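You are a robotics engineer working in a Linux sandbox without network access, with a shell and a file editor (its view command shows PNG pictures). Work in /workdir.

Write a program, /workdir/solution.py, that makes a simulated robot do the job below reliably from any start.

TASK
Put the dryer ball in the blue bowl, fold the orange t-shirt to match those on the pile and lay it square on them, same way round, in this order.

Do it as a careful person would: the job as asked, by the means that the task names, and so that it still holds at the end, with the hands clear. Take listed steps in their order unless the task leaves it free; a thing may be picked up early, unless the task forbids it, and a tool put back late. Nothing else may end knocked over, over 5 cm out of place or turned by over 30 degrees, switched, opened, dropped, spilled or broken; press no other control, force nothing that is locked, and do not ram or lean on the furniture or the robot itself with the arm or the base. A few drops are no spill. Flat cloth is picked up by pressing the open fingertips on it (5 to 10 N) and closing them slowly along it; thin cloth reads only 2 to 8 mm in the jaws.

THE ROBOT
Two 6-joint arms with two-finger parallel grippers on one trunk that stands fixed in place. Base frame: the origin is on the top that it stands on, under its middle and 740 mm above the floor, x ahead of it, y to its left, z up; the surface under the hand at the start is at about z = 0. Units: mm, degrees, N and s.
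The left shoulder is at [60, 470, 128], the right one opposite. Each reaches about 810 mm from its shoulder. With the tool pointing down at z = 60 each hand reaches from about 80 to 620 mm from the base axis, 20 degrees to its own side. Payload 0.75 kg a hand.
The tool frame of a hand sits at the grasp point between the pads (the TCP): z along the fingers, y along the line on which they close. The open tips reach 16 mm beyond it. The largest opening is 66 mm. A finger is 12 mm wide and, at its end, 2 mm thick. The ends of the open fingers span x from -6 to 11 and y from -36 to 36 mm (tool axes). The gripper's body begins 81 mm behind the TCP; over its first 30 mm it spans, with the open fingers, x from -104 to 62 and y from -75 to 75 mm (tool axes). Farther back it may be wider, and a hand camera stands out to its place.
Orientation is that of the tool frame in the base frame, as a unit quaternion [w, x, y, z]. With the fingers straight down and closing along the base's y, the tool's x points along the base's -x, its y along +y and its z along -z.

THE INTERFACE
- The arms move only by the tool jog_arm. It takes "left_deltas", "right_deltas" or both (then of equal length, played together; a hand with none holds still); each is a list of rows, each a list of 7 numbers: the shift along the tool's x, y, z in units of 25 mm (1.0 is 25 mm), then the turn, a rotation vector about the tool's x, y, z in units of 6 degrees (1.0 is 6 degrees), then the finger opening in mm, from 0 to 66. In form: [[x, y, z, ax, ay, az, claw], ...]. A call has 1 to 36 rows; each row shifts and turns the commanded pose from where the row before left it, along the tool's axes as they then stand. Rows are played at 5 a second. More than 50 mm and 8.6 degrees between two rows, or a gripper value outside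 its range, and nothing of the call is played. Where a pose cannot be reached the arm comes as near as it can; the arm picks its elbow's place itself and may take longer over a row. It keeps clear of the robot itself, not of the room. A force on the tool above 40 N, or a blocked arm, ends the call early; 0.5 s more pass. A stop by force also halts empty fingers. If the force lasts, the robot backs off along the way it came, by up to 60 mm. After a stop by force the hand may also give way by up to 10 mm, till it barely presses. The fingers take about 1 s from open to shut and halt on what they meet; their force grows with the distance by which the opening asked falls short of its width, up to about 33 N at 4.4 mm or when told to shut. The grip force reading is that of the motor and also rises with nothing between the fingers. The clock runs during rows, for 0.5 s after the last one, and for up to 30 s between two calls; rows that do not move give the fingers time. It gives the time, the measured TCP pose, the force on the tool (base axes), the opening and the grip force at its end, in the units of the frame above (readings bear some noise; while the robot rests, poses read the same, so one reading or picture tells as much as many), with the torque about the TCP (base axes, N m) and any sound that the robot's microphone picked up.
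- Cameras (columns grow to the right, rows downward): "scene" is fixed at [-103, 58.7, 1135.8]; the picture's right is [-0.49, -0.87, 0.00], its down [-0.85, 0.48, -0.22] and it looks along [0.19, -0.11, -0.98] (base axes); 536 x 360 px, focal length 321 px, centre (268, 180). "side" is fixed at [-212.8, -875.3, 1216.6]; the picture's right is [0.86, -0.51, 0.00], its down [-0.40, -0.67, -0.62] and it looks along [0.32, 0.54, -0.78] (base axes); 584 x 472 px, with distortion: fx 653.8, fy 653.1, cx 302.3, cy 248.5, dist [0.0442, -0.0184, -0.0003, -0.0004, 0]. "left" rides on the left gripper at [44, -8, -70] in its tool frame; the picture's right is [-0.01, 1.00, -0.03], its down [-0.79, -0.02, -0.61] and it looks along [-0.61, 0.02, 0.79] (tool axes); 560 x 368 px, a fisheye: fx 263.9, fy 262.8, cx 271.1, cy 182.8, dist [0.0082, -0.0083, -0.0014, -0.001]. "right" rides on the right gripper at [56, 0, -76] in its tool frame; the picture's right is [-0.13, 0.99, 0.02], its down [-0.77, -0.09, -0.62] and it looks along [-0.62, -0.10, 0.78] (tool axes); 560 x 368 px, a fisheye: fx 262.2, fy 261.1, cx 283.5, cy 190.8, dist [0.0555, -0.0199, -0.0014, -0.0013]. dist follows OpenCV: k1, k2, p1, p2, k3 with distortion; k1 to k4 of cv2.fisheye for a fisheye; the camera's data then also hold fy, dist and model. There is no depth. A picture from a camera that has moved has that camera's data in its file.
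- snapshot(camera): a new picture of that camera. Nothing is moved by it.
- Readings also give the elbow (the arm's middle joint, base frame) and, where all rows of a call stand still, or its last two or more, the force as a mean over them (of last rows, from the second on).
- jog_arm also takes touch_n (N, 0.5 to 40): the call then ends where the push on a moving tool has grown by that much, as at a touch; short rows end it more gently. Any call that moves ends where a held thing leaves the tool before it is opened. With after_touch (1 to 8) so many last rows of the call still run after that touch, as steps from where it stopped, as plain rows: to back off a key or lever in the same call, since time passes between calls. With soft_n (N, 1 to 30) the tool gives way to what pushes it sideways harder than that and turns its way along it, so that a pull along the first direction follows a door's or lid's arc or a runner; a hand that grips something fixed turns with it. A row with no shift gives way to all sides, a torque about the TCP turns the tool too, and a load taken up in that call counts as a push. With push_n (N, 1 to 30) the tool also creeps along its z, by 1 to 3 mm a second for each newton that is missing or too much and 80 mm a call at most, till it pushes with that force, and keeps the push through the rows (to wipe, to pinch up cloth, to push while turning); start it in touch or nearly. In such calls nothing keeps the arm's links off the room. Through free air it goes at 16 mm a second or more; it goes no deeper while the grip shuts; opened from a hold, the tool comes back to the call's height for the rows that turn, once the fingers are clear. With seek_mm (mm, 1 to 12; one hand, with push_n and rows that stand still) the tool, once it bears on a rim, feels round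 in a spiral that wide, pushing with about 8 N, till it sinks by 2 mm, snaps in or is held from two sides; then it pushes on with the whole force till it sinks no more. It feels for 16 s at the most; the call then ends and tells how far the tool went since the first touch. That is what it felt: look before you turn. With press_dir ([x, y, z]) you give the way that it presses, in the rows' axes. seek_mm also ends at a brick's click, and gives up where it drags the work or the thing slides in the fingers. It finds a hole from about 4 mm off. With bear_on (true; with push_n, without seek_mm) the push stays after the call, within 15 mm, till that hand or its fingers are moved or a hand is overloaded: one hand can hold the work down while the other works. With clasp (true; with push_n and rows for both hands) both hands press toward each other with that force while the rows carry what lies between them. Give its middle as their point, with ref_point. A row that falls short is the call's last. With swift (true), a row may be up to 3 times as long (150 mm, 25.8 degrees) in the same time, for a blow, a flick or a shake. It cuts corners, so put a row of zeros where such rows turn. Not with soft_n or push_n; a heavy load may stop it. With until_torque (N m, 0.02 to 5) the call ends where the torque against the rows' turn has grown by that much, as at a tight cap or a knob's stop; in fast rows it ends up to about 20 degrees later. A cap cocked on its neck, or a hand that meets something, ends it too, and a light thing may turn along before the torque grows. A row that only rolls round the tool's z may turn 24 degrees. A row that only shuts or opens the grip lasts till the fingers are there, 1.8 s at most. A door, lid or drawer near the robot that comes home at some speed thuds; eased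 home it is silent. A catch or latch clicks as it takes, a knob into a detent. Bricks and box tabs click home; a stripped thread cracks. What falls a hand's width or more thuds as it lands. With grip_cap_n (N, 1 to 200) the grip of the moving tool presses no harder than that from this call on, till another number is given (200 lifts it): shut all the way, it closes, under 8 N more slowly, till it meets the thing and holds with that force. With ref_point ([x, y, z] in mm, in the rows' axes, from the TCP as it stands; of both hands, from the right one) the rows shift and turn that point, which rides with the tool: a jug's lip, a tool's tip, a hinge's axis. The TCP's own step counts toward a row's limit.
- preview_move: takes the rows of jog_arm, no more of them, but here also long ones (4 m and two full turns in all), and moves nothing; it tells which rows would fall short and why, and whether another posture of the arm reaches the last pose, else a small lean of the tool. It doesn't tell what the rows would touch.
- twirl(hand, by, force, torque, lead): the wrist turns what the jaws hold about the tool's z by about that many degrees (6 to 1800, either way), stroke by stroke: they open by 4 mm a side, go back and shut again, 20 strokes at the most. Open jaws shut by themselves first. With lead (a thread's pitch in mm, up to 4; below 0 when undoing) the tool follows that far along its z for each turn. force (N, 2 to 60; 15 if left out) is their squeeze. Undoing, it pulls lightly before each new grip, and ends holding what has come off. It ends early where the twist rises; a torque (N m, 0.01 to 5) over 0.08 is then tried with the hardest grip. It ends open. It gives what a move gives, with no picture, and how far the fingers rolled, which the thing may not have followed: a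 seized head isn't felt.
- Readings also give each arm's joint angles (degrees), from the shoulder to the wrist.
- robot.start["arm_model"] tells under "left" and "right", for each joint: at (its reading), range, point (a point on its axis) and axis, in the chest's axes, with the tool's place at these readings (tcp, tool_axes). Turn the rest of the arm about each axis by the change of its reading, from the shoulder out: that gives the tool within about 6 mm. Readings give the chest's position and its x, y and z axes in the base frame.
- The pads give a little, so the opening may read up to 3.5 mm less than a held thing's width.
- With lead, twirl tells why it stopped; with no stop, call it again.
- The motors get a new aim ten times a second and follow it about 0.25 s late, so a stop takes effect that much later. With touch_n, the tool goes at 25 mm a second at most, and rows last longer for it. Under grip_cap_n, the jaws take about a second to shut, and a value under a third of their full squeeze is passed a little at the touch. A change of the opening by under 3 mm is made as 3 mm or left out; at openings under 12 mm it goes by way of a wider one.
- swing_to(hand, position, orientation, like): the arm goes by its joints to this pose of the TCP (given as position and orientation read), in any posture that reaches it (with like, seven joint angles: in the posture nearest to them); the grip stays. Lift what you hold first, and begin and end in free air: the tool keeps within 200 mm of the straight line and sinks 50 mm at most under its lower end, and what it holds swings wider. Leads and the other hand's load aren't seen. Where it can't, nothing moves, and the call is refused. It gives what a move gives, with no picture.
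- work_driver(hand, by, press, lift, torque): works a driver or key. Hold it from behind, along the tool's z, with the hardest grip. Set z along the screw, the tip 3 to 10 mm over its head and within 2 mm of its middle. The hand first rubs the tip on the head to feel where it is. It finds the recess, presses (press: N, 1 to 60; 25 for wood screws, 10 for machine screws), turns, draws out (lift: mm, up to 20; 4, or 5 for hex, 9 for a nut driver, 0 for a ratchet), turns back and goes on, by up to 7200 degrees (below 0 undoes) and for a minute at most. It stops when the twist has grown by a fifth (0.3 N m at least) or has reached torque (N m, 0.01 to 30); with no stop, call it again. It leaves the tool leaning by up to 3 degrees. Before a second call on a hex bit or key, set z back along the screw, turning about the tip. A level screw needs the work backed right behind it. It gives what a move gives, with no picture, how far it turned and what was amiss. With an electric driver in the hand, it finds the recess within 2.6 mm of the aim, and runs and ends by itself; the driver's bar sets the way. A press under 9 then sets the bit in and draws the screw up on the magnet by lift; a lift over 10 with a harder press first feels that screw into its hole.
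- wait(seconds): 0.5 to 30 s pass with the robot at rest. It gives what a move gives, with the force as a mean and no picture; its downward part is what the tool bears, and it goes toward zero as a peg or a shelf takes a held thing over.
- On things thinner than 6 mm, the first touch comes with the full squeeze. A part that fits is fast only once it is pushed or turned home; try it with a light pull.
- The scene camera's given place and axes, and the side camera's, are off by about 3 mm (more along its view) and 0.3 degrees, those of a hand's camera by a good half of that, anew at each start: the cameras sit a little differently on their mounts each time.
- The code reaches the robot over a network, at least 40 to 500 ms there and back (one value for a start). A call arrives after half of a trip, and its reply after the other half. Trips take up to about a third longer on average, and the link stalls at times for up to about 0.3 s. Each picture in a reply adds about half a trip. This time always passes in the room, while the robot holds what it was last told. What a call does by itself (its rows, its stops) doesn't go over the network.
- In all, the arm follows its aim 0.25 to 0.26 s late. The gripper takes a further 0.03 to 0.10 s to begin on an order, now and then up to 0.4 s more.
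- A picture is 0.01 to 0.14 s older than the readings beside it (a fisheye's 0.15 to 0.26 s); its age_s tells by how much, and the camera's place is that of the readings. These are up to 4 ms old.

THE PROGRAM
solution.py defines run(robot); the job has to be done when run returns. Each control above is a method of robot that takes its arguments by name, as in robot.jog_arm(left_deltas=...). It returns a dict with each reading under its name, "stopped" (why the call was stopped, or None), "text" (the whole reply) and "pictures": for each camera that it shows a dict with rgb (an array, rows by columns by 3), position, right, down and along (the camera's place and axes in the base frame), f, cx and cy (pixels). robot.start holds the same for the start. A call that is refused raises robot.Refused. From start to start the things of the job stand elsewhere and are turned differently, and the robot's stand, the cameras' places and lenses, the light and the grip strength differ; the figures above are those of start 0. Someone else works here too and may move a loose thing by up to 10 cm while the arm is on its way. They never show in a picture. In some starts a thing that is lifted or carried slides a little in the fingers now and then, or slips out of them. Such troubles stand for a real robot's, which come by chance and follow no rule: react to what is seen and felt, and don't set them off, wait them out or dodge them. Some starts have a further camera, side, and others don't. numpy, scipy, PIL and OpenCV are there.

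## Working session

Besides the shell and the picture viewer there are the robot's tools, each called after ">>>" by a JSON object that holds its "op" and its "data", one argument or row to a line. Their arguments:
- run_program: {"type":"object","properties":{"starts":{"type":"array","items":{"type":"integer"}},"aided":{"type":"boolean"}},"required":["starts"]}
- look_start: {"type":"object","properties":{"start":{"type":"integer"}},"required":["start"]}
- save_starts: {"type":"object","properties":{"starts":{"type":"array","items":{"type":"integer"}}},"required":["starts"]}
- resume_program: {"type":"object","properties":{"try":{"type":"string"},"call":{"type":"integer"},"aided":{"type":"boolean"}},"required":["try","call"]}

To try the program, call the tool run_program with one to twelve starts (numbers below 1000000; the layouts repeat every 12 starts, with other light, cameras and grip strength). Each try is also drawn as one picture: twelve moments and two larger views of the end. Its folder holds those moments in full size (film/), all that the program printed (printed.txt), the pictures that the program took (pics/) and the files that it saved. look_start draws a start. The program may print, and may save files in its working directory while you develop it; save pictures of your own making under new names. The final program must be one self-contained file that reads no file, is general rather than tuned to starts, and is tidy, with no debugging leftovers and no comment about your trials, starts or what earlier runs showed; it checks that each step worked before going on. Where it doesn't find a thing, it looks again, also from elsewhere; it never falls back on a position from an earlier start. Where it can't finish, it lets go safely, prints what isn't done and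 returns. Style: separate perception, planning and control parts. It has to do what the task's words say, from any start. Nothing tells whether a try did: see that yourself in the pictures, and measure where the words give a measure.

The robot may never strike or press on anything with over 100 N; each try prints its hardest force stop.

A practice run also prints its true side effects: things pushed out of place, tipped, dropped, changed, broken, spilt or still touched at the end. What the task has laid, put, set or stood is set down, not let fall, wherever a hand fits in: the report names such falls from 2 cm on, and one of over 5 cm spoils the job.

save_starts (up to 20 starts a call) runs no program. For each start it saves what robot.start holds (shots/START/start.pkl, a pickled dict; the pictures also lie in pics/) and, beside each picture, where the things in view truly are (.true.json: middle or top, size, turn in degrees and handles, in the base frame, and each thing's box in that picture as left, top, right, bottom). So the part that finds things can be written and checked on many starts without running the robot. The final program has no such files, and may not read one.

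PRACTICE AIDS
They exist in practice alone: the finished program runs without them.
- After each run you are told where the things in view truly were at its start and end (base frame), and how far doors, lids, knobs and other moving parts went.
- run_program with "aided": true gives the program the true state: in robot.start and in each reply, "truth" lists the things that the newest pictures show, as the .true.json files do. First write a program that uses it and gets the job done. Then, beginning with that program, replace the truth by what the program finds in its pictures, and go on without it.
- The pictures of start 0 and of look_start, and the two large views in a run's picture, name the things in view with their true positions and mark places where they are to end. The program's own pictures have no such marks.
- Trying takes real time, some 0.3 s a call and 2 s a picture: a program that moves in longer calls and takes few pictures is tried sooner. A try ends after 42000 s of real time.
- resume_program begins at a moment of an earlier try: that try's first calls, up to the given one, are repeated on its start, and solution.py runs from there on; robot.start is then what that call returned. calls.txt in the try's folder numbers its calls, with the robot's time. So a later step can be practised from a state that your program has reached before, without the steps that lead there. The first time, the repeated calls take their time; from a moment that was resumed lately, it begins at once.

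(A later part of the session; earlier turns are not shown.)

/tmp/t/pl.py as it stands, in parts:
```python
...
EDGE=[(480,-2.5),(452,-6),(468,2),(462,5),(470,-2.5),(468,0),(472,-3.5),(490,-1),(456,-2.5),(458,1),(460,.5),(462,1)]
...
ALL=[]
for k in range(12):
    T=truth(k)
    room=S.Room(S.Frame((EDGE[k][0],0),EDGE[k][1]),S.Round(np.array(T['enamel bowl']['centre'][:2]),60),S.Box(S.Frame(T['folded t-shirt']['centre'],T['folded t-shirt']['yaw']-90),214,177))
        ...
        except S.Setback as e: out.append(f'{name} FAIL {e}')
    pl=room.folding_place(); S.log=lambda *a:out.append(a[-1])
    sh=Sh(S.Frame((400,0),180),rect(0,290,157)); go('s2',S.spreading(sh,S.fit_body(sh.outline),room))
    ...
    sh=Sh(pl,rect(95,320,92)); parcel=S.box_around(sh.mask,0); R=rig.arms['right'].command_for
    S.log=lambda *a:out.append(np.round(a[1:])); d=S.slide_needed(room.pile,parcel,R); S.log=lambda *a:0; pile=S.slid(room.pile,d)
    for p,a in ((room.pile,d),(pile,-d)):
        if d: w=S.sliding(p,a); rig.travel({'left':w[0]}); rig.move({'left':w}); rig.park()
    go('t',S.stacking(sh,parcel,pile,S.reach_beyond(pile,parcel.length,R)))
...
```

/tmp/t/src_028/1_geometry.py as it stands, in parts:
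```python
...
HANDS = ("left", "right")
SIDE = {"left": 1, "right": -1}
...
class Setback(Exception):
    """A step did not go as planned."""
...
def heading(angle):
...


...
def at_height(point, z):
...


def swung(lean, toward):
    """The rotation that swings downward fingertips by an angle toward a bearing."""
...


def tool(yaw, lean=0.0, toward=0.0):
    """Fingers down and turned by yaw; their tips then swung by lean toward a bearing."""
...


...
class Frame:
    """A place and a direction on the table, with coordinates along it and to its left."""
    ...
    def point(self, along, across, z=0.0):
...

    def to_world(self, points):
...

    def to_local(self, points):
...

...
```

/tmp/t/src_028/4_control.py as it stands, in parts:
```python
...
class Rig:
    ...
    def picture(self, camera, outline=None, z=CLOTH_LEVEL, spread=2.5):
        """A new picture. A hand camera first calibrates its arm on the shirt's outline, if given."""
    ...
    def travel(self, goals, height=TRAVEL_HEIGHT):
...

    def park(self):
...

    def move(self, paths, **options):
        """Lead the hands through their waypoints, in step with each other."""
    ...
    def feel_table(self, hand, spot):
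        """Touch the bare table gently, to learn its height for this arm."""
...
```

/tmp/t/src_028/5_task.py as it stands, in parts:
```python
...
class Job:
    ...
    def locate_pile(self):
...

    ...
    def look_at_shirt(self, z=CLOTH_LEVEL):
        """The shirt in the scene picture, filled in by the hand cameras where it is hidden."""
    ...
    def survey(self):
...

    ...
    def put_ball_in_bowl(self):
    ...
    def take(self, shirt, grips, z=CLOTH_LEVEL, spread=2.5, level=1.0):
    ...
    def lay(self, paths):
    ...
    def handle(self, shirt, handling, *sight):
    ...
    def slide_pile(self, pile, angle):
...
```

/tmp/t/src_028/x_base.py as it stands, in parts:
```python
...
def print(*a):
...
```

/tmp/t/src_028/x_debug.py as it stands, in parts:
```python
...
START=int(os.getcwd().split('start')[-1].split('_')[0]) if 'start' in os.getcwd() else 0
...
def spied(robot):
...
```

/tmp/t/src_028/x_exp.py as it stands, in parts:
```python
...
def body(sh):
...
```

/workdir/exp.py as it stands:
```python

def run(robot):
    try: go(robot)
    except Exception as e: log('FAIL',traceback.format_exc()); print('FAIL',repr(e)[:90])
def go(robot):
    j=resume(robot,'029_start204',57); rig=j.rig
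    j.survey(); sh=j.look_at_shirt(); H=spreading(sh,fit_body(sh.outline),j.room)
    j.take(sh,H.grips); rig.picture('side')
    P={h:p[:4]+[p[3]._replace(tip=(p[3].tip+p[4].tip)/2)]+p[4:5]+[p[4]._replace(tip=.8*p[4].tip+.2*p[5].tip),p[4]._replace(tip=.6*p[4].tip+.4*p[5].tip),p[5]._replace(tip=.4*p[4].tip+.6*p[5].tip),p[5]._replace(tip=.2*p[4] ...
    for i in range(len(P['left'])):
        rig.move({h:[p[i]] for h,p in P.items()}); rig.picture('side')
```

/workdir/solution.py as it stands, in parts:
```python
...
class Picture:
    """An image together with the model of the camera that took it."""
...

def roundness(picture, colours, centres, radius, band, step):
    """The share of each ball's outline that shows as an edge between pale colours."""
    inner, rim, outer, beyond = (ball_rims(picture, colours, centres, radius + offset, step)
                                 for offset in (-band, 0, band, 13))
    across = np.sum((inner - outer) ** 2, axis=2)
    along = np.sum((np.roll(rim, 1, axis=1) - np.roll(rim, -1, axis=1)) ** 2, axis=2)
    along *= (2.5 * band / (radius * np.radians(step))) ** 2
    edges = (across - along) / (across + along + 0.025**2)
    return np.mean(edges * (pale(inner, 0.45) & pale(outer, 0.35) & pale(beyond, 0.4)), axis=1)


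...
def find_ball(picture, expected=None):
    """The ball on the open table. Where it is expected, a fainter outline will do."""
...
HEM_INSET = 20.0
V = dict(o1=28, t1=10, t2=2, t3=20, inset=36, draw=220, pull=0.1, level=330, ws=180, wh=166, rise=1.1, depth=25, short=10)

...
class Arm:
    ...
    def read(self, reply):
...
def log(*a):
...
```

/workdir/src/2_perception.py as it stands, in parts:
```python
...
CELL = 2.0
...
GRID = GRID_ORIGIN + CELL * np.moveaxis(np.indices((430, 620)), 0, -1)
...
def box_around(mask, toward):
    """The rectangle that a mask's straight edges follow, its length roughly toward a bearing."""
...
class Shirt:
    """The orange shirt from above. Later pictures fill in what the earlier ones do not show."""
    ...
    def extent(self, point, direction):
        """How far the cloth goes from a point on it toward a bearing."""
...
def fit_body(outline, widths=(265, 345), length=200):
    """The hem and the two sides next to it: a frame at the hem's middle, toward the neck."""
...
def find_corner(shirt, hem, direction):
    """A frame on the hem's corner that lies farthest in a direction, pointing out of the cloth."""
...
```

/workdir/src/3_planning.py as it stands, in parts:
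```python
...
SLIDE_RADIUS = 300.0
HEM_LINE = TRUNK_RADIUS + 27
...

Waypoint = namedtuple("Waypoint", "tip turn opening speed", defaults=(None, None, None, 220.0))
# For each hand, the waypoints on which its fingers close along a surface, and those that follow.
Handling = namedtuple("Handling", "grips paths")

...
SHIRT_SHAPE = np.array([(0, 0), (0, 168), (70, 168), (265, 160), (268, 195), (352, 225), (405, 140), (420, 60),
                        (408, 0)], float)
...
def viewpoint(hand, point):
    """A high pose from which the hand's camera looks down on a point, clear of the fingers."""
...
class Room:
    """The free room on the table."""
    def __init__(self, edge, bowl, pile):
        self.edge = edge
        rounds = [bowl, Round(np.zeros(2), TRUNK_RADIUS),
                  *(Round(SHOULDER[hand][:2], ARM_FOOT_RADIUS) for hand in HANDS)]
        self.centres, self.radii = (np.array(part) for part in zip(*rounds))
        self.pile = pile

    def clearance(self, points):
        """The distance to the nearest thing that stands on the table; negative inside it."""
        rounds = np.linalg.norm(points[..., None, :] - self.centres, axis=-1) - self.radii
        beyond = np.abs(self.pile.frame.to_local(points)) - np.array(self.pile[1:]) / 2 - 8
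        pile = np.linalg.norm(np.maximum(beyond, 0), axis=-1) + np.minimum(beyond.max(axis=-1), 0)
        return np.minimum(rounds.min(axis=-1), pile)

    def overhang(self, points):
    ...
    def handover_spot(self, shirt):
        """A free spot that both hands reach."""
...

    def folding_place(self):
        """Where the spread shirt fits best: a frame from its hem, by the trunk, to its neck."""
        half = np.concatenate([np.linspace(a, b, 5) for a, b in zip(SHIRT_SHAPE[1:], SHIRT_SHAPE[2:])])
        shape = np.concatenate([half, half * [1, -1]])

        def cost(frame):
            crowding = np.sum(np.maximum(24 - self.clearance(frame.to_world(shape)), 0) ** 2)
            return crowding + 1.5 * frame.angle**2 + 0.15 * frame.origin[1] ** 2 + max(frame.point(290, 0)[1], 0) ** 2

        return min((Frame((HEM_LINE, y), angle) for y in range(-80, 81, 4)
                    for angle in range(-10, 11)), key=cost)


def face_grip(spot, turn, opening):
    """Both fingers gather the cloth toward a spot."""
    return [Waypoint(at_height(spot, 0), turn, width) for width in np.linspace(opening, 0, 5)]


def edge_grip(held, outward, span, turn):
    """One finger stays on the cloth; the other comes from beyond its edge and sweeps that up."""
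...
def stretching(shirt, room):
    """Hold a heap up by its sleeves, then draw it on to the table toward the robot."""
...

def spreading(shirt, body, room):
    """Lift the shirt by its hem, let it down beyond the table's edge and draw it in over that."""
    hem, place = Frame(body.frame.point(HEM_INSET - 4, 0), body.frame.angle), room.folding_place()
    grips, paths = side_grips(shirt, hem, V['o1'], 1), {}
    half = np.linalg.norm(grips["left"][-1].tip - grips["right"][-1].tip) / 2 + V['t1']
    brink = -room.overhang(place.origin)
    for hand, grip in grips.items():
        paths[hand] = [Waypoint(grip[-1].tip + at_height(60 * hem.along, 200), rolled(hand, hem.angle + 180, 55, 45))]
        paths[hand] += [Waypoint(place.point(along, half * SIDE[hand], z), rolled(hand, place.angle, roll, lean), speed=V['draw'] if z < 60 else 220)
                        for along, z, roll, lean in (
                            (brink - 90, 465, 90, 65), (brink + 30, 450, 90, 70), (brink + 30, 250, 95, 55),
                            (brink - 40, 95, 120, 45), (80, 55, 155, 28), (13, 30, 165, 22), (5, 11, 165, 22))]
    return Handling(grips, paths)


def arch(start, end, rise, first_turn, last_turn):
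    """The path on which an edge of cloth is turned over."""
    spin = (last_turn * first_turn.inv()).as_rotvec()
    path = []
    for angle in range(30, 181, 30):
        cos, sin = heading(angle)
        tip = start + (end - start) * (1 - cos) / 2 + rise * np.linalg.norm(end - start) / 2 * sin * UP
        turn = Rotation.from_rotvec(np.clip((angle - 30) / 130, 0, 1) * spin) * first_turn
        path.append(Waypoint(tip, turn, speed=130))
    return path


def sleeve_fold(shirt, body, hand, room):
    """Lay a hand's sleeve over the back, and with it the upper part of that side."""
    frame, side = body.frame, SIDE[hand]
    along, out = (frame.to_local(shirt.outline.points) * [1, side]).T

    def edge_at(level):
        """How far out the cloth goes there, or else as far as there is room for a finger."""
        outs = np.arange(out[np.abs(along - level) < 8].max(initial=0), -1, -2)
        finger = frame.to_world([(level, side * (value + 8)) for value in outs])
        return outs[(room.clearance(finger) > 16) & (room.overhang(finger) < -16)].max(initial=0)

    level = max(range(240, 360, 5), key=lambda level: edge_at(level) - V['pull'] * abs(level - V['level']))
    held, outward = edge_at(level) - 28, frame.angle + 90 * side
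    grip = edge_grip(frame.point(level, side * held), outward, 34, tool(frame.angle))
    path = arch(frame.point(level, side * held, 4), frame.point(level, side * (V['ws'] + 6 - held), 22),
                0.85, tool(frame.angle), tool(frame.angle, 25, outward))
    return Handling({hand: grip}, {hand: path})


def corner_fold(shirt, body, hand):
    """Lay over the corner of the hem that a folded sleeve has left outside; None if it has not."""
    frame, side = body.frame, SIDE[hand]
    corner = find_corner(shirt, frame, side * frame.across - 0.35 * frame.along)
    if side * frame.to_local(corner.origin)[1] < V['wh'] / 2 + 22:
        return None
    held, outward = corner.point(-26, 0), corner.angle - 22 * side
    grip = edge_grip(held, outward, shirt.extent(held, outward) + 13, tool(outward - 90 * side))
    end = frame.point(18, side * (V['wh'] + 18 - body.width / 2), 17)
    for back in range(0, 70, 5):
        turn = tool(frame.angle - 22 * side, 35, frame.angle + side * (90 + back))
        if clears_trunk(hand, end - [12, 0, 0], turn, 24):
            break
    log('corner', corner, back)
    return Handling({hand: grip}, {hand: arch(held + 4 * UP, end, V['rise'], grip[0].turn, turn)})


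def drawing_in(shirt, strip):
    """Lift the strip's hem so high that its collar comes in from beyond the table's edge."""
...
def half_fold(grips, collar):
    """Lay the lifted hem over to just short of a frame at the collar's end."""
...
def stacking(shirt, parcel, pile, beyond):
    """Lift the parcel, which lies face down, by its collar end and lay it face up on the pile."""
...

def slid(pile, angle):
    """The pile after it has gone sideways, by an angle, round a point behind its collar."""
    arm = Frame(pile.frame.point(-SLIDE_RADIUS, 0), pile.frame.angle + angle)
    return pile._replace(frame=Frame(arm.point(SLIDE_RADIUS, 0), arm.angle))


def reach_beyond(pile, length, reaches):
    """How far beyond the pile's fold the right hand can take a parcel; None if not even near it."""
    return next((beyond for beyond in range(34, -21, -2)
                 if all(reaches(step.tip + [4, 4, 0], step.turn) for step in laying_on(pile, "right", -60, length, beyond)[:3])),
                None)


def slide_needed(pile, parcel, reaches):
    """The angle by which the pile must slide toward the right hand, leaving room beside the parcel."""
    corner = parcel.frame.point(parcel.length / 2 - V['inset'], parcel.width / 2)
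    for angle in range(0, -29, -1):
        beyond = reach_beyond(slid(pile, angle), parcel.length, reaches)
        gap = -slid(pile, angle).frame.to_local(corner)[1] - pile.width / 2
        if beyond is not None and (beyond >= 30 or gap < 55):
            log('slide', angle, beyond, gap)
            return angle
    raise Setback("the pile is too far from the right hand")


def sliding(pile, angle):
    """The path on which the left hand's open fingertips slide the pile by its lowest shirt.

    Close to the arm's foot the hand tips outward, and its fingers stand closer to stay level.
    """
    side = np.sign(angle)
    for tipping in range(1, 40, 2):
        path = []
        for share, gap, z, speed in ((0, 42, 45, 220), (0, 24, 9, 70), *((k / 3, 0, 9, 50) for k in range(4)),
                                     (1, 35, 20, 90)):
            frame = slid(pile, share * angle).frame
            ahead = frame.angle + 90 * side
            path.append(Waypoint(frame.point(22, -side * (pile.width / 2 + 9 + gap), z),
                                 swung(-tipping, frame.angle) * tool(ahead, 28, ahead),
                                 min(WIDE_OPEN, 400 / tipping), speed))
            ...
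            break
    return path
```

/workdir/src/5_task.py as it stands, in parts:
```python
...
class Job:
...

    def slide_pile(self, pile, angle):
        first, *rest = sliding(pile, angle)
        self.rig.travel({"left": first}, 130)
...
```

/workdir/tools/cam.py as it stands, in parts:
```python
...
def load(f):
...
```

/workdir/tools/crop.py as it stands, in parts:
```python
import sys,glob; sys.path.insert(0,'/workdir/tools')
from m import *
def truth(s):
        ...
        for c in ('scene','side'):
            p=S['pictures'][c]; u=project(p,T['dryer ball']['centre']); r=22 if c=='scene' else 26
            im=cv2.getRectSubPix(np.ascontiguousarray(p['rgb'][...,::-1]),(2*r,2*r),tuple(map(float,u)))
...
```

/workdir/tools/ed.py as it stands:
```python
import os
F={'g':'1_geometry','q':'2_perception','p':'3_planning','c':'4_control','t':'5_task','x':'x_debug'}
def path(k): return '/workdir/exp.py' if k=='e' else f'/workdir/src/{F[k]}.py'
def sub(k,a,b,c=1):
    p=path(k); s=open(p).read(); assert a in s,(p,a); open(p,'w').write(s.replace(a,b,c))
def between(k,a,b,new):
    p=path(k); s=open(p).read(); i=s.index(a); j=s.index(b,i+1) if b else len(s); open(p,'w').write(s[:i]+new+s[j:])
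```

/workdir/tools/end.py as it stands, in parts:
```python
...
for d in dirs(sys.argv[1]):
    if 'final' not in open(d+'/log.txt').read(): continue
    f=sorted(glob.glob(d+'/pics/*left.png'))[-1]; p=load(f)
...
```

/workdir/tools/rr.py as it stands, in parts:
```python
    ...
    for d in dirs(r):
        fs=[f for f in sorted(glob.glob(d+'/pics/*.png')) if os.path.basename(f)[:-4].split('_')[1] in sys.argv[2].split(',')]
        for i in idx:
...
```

View /workdir/v/a.png

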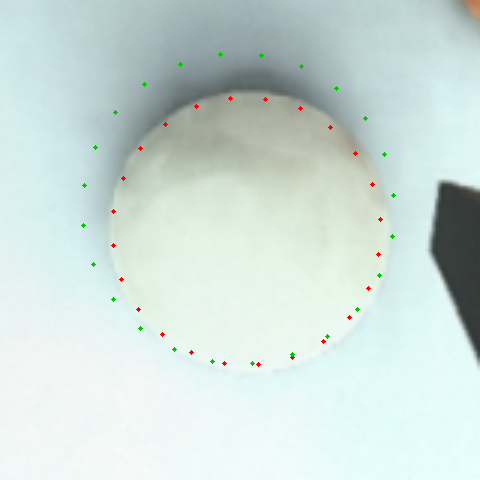

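```bash
cd /tmp/t && nproc && cat > b.py <<'E'
import sys; sys.path[:0]=['/workdir','/workdir/tools']
from crop import *
import solution as S, time,re
S.log=lambda *a:0
from multiprocessing import Pool
jobs=[(f'/workdir/shots/{s}/pics/000_scene.png',[truth(s)['dryer ball']['centre']]) for s in range(80)]
for d in glob.glob('/workdir/runs/010_*')+glob.glob('/workdir/runs/029_*'):
    balls=[eval(x) for x in re.findall(r'true ball (.*)',open(d+'/log.txt').read())]
    fs=sorted(glob.glob(d+'/pics/*.png'))[4:]
    jobs+=[(f,balls) for f in [f for f in fs if 'left' in f or 'right' in f][:2 if '029' in d else 9]+[f for f in fs if 'scene' in f][7:8]]
def f(j):
    S.find_ball.fits=[]; p=S.Picture(load(j[0])); S.find_ball(p)
    ok=lambda b:min(np.linalg.norm(b.centre-np.array(t[:2])) for t in j[1])<(20 if 'scene' in j[0] else 55)
    t=max([s for s,b in S.find_ball.fits if ok(b)],default=0); w=max([(s,b.centre.round()) for s,b in S.find_ball.fits if not ok(b)],default=(0,0),key=lambda x:x[0])
    return j[0][9:].replace('/pics','').replace('runs/','').replace('_start','/').replace('shots/','').replace('000_','')[:-4],t,w
cv2.setNumThreads(1)
for g in eval(sys.argv[1]):
  S.V['tint'],S.V['tang']=g
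  with Pool(2) as P: R=P.map(f,jobs)
  print(g,len(R),'true',np.histogram([r[1] for r in R],np.arange(0,1.01,.1))[0],'false',np.histogram([r[2][0] for r in R],np.arange(0,1.01,.1))[0])
  print(' ',*[f'{r[0]}:{r[1]:.2f}' for r in R if 0.15<r[1]<0.5 or (r[1]<=.15 and ('scene' in r[0] or '029' in r[0]))])
  print(' ',*[f'{r[0]}:{r[2][0]:.2f}{r[2][1]}' for r in R if r[2][0]>0.33][:10])
E
cat > e3.py <<'E'
import sys; sys.path.insert(0,'/workdir/tools')
from ed import *
sub('q','''    across = np.sum((inner - outer) ** 2, axis=2)
    along = np.sum((np.roll(rim, 1, axis=1) - np.roll(rim, -1, axis=1)) ** 2, axis=2)
    along *= (2.5 * band''','''    across = contrast(inner, outer)
    along = contrast(np.roll(rim, 1, axis=1), np.roll(rim, -1, axis=1))
    along *= (V['tang'] * band''')
sub('q','def roundness(','''def contrast(first, second):
    """The squared difference between colours, in which tint counts for more than brightness."""
    step = first - second
    return np.sum(step**2, axis=-1) + V['tint'] * (step[..., 0] - step[..., 2]) ** 2


def roundness(''')
sub('p',"V = dict(","V = dict(tint=0, tang=2.5, ")
E
python e3.py; cd /workdir; ./mk; cd /tmp/t; time python b.py "[(0,2.5),(8,2.5),(20,2.5),(12,2.0)]"
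```

```text
2
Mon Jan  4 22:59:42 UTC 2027
(0, 2.5) 224 true [45 13  5  5  5 14 25 29 48 35] false [ 30 133  53   8   0   0   0   0   0   0]
  6/scene:0.12 65/scene:0.00 71/scene:0.36 77/scene:0.33 78/scene:0.38 010/16/066_right:0.23 010/32/070_right:0.26 010/32/072_left:0.25 010/65/045_left:0.39 010/65/072_left:0.43 010/6/051_left:0.33 010/6/041_scene:0.15 010/49/038_right:0.19 010/49/044_left:0.17 010/10/072_right:0.23 010/10/074_left:0.19 010/2/078_left:0.24 010/3/078_right:0.18 010/59/034_right:0.47 010/59/042_right:0.44 010/12/072_right:0.19 029/215/049_right:0.44 029/215/046_scene:0.49 029/205/043_left:0.00 029/205/041_scene:0.18
  18/scene:0.39[200. 533.] 26/scene:0.35[406. 540.] 75/scene:0.34[ 428. -195.]
(8, 2.5) 224 true [42 10  8  6  2 10 19 38 54 32] false [ 55 129  34   5   0   0   0   0   0   0]
  6/scene:0.17 65/scene:0.00 71/scene:0.23 77/scene:0.37 78/scene:0.36 010/16/066_right:0.22 010/32/070_right:0.24 010/32/072_left:0.26 010/65/045_left:0.31 010/65/072_left:0.30 010/65/043_scene:0.46 010/6/051_left:0.44 010/6/041_scene:0.00 010/49/038_right:0.16 010/49/044_left:0.32 010/10/072_right:0.22 010/10/074_left:0.20 010/10/075_right:0.15 010/2/078_left:0.24 010/2/079_right:0.17 010/3/078_right:0.20 010/55/020_right:0.17 010/59/042_right:0.39 010/12/072_right:0.22 029/205/043_left:0.05 029/205/041_scene:0.30
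 
(20, 2.5) 224 true [38  8 14  3  3 11 17 26 63 37] false [ 53 126  34   6   0   0   0   0   0   0]
  6/scene:0.22 65/scene:0.00 71/scene:0.22 77/scene:0.45 78/scene:0.35 010/16/066_right:0.21 010/32/070_right:0.24 010/32/072_left:0.26 010/65/045_left:0.29 010/65/072_left:0.28 010/65/043_scene:0.46 010/6/045_right:0.23 010/6/041_scene:0.00 010/49/038_right:0.15 010/49/044_left:0.37 010/10/072_right:0.21 010/10/074_left:0.19 010/10/075_right:0.15 010/2/078_left:0.24 010/2/079_right:0.17 010/3/078_right:0.20 010/55/020_right:0.25 010/59/042_right:0.40 010/59/046_right:0.24 010/12/072_right:0.23 029/205/043_left:0.10 029/205/041_scene:0.39
 
(12, 2.0) 224 true [41  7 10  7  3  2 13 25 51 65] false [  8 113  80  22   0   1   0   0   0   0]
  6/scene:0.29 65/scene:0.31 71/scene:0.33 78/scene:0.40 010/16/066_right:0.22 010/16/069_left:0.20 010/32/070_right:0.26 010/32/072_left:0.27 010/65/045_left:0.39 010/65/072_left:0.36 010/6/045_right:0.29 010/6/041_scene:0.00 010/49/038_right:0.20 010/49/044_left:0.40 010/10/072_right:0.23 010/10/074_left:0.22 010/2/078_left:0.25 010/2/079_right:0.20 010/3/078_right:0.21 010/55/020_right:0.31 010/59/042_right:0.47 010/59/046_right:0.32 010/59/048_left:0.19 010/12/072_right:0.25 029/205/043_left:0.15 029/205/041_scene:0.47
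  6/scene:0.35[  5. 162.] 12/scene:0.34[429. 403.] 18/scene:0.39[203. 532.] 22/scene:0.55[ -4. 305.] 26/scene:0.38[406. 541.] 49/scene:0.37[132. 179.] 71/scene:0.33[409. 389.] 75/scene:0.35[ 429. -196.] 010/6/041_scene:0.34[  5. 166.] 029/206/038_left:0.34[131. 322.]
real	8m46.976s
user	14m23.064s
sys	0m30.429s
```

```bash
cd /workdir && cp /tmp/t/exp_full.py exp.py && cat > /tmp/t/e4.py <<'E'
import sys; sys.path.insert(0,'/workdir/tools')
from ed import *
sub('q',"V['tint']","12"); sub('q',"V['tang']","2.5")
between('p','V = dict(','\n\nWaypoint',"V = dict(s2=0, t1=0, t2=2, t3=20, inset=36, level=335, ws=160, wh=154, rise=1.15, depth=25, short=10, extra=12)")
between('p','    def folding_place','def face_grip','''    def crowding(self, place):
        """How badly a shirt that is spread along a frame is hemmed in."""
        half = np.concatenate([np.linspace(a, b, 5) for a, b in zip(SHIRT_SHAPE[1:], SHIRT_SHAPE[2:])])
        shape = place.to_world(np.concatenate([half, half * [1, -1]]))
        return np.sum(np.maximum(24 - self.clearance(shape), 0) ** 2)

    def folding_place(self):
        """Where the spread shirt fits best: a frame from its hem, by the trunk, to its neck."""
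        def cost(place):
            return (self.crowding(place) + 3 * (place.angle - self.edge.angle / 2) ** 2
                    + 0.15 * place.origin[1] ** 2 + 0.3 * max(place.point(290, 0)[1], 0) ** 2)

        return min((Frame((HEM_LINE, y), angle) for y in range(-40, 61, 4) for angle in range(-7, 8)), key=cost)

    def slide_for_room(self):
        """How far the pile has to slide aside, so that the shirt can be spread."""
        def cost(distance):
            room = Room(self.edge, self.bowl, slid(self.pile, 0, distance))
            return room.crowding(room.folding_place()) + 1500 * (distance > 0) + 3 * distance

        return min(range(0, 161, 20), key=cost)


''')
sub('p',"        self.edge = edge\n","        self.edge, self.bowl, self.pile = edge, bowl, pile\n")
sub('p',"        self.pile = pile\n\n    def clearance","\n    def clearance")
between('p','def spreading','def arch','''def spreading(shirt, body, room):
    """Lift the shirt by its hem, let it down beyond the table's edge and draw it in over that."""
    hem, place, grips, paths = body.frame, room.folding_place(), {}, {}
    for hand in HANDS:
        side = SIDE[hand] * np.sign(hem.across[1])
        corner = Frame(find_corner(shirt, hem, side * hem.across - hem.along).origin, hem.angle)
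        along, inside, skew = [(20, 11, 0), (14, 13, 35), (24, 16, 0)][V['s2']]
        held, outward = corner.point(along, -side * inside), hem.angle + side * (180 - skew)
        grips[hand] = edge_grip(held, outward, shirt.extent(held, outward) + 8, tool(outward + 90 * side, 10, outward + 90 * side))
    half = np.linalg.norm(grips["left"][-1].tip - grips["right"][-1].tip) / 2 + V['t1']
    brink = -room.overhang(place.origin)
    for hand, grip in grips.items():
        inward = place.angle - 90 * SIDE[hand]
        paths[hand] = [Waypoint(grip[-1].tip + at_height(60 * hem.along, 200))]
        paths[hand] += [Waypoint(place.point(along, half * SIDE[hand], z), swung(lean, place.angle) * tool(inward, 18, inward))
                        for along, z, lean in ((brink - 90, 470, 0), (brink + 30, 455, 0), (brink + 30, 250, 0),
                                               (brink - 40, 95, 10), (80, 55, 20), (13, 30, 20), (5, 11, 20))]
    return Handling(grips, paths)


''')
between('p','def sleeve_fold','def corner_fold','''def sleeve_fold(shirt, body, hand, room):
    """Lay a hand's sleeve over the back, and with it the upper part of that side."""
    frame, side = body.frame, SIDE[hand]
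    outward, turn = frame.angle + 90 * side, tool(frame.angle)
    spots = GRID[CELL * ndimage.distance_transform_edt(shirt.mask) >= 22]
    finger = spots + 34 * heading(outward)
    spots = spots[(room.clearance(finger) > 16) & (room.overhang(finger) < -16)]
    along, out = (frame.to_local(spots) * [1, side]).T
    best = np.argmax(out - ((along - V['level']) / 12) ** 2)
    held, depth = at_height(spots[best], 4), shirt.extent(spots[best], outward)
    doubled = np.interp(out[best] + depth - body.width / 2, (35, 65), (1, 0))
    end = frame.point(along[best], side * (V['ws'] + 6 - V['extra'] * doubled - out[best]), 22)
    log('sleeve', hand, int(along[best]), int(out[best]), depth, round(doubled, 1))
    return Handling({hand: edge_grip(held, outward, 36, turn)},
                    {hand: arch(held, end, 0.85, turn, swung(25, outward) * turn)})


''')
sub('p',"    if side * frame.to_local(corner.origin)[1] < V['wh'] / 2 + 22:","    if side * frame.to_local(corner.origin)[1] < shirt.extent(frame.point(200, 0), frame.angle + 90 * side) + 22:")
between('p','def slid(','def reach_beyond','''def slid(pile, first, last):
    """The pile after it has slid from one distance to another along its track.

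    The track leads straight to the left of the pile's own place, and in a curve to its right.
    """
    def on_track(distance):
        arm = Frame((-SLIDE_RADIUS, 0), np.degrees(min(distance, 0) / SLIDE_RADIUS))
        return Frame(arm.point(SLIDE_RADIUS, max(distance, 0)), arm.angle)

    start, end = on_track(first), on_track(last)
    return pile._replace(frame=Frame(pile.frame.to_world(start.to_local(end.origin)),
                                     pile.frame.angle + end.angle - start.angle))


''')
between('p','def slide_needed','def sliding','''def slide_for_reach(pile, distance, parcel, reaches):
    """Where on its track the right hand reaches the pile, with room left beside the parcel."""
    corner = parcel.frame.point(parcel.length / 2 - V['inset'], parcel.width / 2)
    for goal in range(distance, -181, -5):
        moved = slid(pile, distance, goal)
        beyond = reach_beyond(moved, parcel.length, reaches)
        gap = -moved.frame.to_local(corner)[1] - pile.width / 2
        if beyond is not None and (beyond >= (22 if goal == distance else 30) or gap < 55):
            log('slide', goal, beyond, gap)
            return goal
    raise Setback("the pile is too far from the right hand")


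''')
sub('p','def sliding(pile, angle):','def sliding(pile, first, last):')
sub('p','    side = np.sign(angle)\n','    side = np.sign(last - first)\n')
sub('p','frame = slid(pile, share * angle).frame','frame = slid(pile, first, first + share * (last - first)).frame')
sub('t','''    def slide_pile(self, pile, angle):
        first, *rest = sliding(pile, angle)''','''    def slide_pile(self, pile, start, end):
        first, *rest = sliding(pile, start, end)''')
open('/workdir/exp.py','w').write('''
def run(robot):
    try: go(robot)
    except Exception as e: log('FAIL',traceback.format_exc()); print('FAIL',repr(e)[:90])
def prof(name,sh,F,levels):
    log('PROF',name,*[f"{sh.extent(F.point(a,0),F.angle+90):.0f}+{sh.extent(F.point(a,0),F.angle-90):.0f}" for a in levels])
def go(robot):
    j=spied(robot); rig=j.rig; k=START%12
    V.update(s2=k%2); log(V)
    j.survey(); spot=j.room.handover_spot(j.look_at_shirt())
    for h in HANDS:
        rig.feel_table(h,spot); rig.park()
    try: j.put_ball_in_bowl()
    except Setback: j.put_ball_in_bowl()
    d=j.room.slide_for_room()
    if d: j.slide_pile(j.room.pile,0,d); j.survey()
    room=j.room
    def do(sh,H,*a,z=4):
        j.handle(sh,H,*a); return j.look_at_shirt(z)
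    sh=j.look_at_shirt(); sh=do(sh,stretching(sh,room),20,8)
    sh=do(sh,spreading(sh,fit_body(sh.outline),room))
    b=fit_body(sh.outline); log(b)
    for h in HANDS:
        sh=do(sh,sleeve_fold(sh,b,h,room)); H=corner_fold(sh,b,h)
        if H: sh=do(sh,H,6,4)
        else: rig.picture('side'); rig.picture('scene')
    prof('strip',sh,b.frame,(25,110,200,280,340))
    strip=box_around(sh.mask,b.frame.angle); log('strip',strip); F=strip.frame
    H=drawing_in(sh,strip); j.take(sh,H.grips,8,4)
    rig.move(H.paths); loc=F.to_local(Shirt([rig.picture('scene')]).outline.points); log('collar',F.point(loc[:,0].max(),0))
    j.lay(half_fold(H.grips,Frame(F.point(loc[:,0].max(),0),F.angle))); sh=j.look_at_shirt(12)
    parcel=box_around(sh.mask,0); log('parcel',parcel); prof(f'parcel L{parcel.length:.0f}',sh,parcel.frame,(-85,-20,55))
    pile=home=j.locate_pile(); R=rig.arms['right'].command_for; a=slide_for_reach(pile,d,parcel,R)
    if a!=d: j.slide_pile(pile,d,a); pile=j.locate_pile()
    by=reach_beyond(pile,parcel.length,R); log('beyond',by)
    sh=do(sh,stacking(sh,parcel,pile,by),12,4,z=78); f=box_around(sh.mask,pile.frame.angle); log('final',f); rig.picture('side')
    loc=pile.frame.to_local(sh.outline.points); prof(f'final L{f.length:.0f} W{f.width:.0f} a{f.frame.angle-pile.frame.angle:.0f} {np.int_(loc.min(0))}{np.int_(loc.max(0))}',sh,pile.frame,(80,20,-55))
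    rig.travel({'left':viewpoint('left',pile.frame.origin)}); rig.picture('left'); rig.park()
    if abs(a)>15: j.slide_pile(pile,a,0)
    rig.picture('scene')
''')
s=open('/tmp/t/pl.py').read()
s=s.replace("for k in range(12):\n    T=truth(k)","for k in range(13):\n    T=truth(k)\n    if k==12: EDGE.append((462,5)); T={'enamel bowl':dict(centre=[384.,-358]),'folded t-shirt':dict(centre=[243.,160],yaw=106)}")
s=s.replace("    pl=room.folding_place();","    d0=room.slide_for_room(); home=room.pile; out.append(f'crowd {room.crowding(room.folding_place()):.0f} d0={d0}'); room=S.Room(room.edge,room.bowl,S.slid(home,0,d0)); pl=room.folding_place();")
s=s.replace("S.slide_needed(room.pile,parcel,R)","S.slide_for_reach(room.pile,d0,parcel,R)").replace("S.slid(room.pile,d)","S.slid(room.pile,d0,d)").replace("for p,a in ((room.pile,d),(pile,-d)):","for p,a,b in ((home,0,d0),(room.pile,d0,d),(pile,d,0)):").replace("if d: w=S.sliding(p,a);","if a!=b: w=S.sliding(p,a,b); out.append(int(w[0].opening));").replace("S.log=lambda *a:out.append(a[-1])","0")
open('/tmp/t/pl.py','w').write(s)
E
python /tmp/t/e4.py && ./mk && cd /tmp/t && python pl.py | sed 's/ [fc]\[0,0\]\[[0-9,]*\]//g'
```

```text
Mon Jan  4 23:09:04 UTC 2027
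0 F([82.  0.],-1.0) F([324.2 294.1],-16.2) crowd 0 d0=0 s2[9,9][26,26] h[13,13][41,41] [-90.  34.  97.] 66 66 t[13,13][31,43]
1 F([82. -4.],-4.0) F([292.6 258.1],-0.7) crowd 2 d0=0 s2[9,9][26,26] h[14,13][41,41] [-35.  32. 101.] 66 66 t[13,13][27,37]
2 F([82. -4.],1.0) F([297.4 293.2],-9.4) crowd 0 d0=0 s2[9,9][26,26] h[13,13][41,41] [-65.  34.  98.] 66 66 t[13,13][23,39]
3 F([ 82. -40.],-7.0) F([240.3 224.9],11.3) crowd 547 d0=0 s2[9,9][26,26] h[13,13][39,41] [-30.  34. 142.] 16 66 t[13,13][27,38]
4 F([82. 12.],1.0) F([281.4 297.1],-7.7) crowd 1189 d0=0 s2[9,9][26,26] h[13,13][41,41] [-35.  34.  87.] 66 66 t[13,13][19,39]
5 F([ 82. -12.],-3.0) F([304.2 293.2],-9.8) crowd 7 d0=0 s2[9,9][26,26] h[13,14][41,41] [-20.  34. 125.] 66 66 t[13,13][25,39]
6 F([82.  0.],-2.0) F([316.8 263.5],-6.1) crowd 0 d0=0 s2[9,9][26,26] h[13,13][41,41] [-95.  34.  86.] 66 66 t[13,13][31,37]
7 F([82. 32.],-4.0) F([318.  280.5],-10.1) crowd 7 d0=0 s2[9,9][26,26] h[14,13][41,41] [-105.   34.   76.] 66 66 t[13,13][30,37]
8 F([82.  0.],-1.0) F([291.6 309.4],-17.2) crowd 0 d0=0 s2[9,9][26,26] h[13,13][41,41] [-85.  34. 100.] 66 66 t[13,13][23,47]
9 F([ 82. -16.],0.0) F([204. 274.],2.0) crowd 9 d0=0 s2[9,9][26,26] h[13,14][41,41] [  0.  34. 114.] t[13,13][10,37]
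10 F([82. -8.],-3.0) F([279.1 307.2],-11.9) crowd 1 d0=0 s2[9,9][26,26] h[13,14][41,41] [-10.  30. 125.] 66 66 t[13,13][18,43]
11 F([82. -8.],-1.0) F([281.6 236.9],3.5) crowd 8 d0=0 s2[9,9][26,26] h[13,13][41,41] [-60.  34.  73.] 57 66 t[13,13][29,38]
12 F([ 82. -36.],1.0) F([227.8 212.9],16.0) crowd 11186 d0=120 s2[9,9][26,26] h[13,13][41,41] [55. 32. 95.] 66 13 16 t[13,13][30,37]
```

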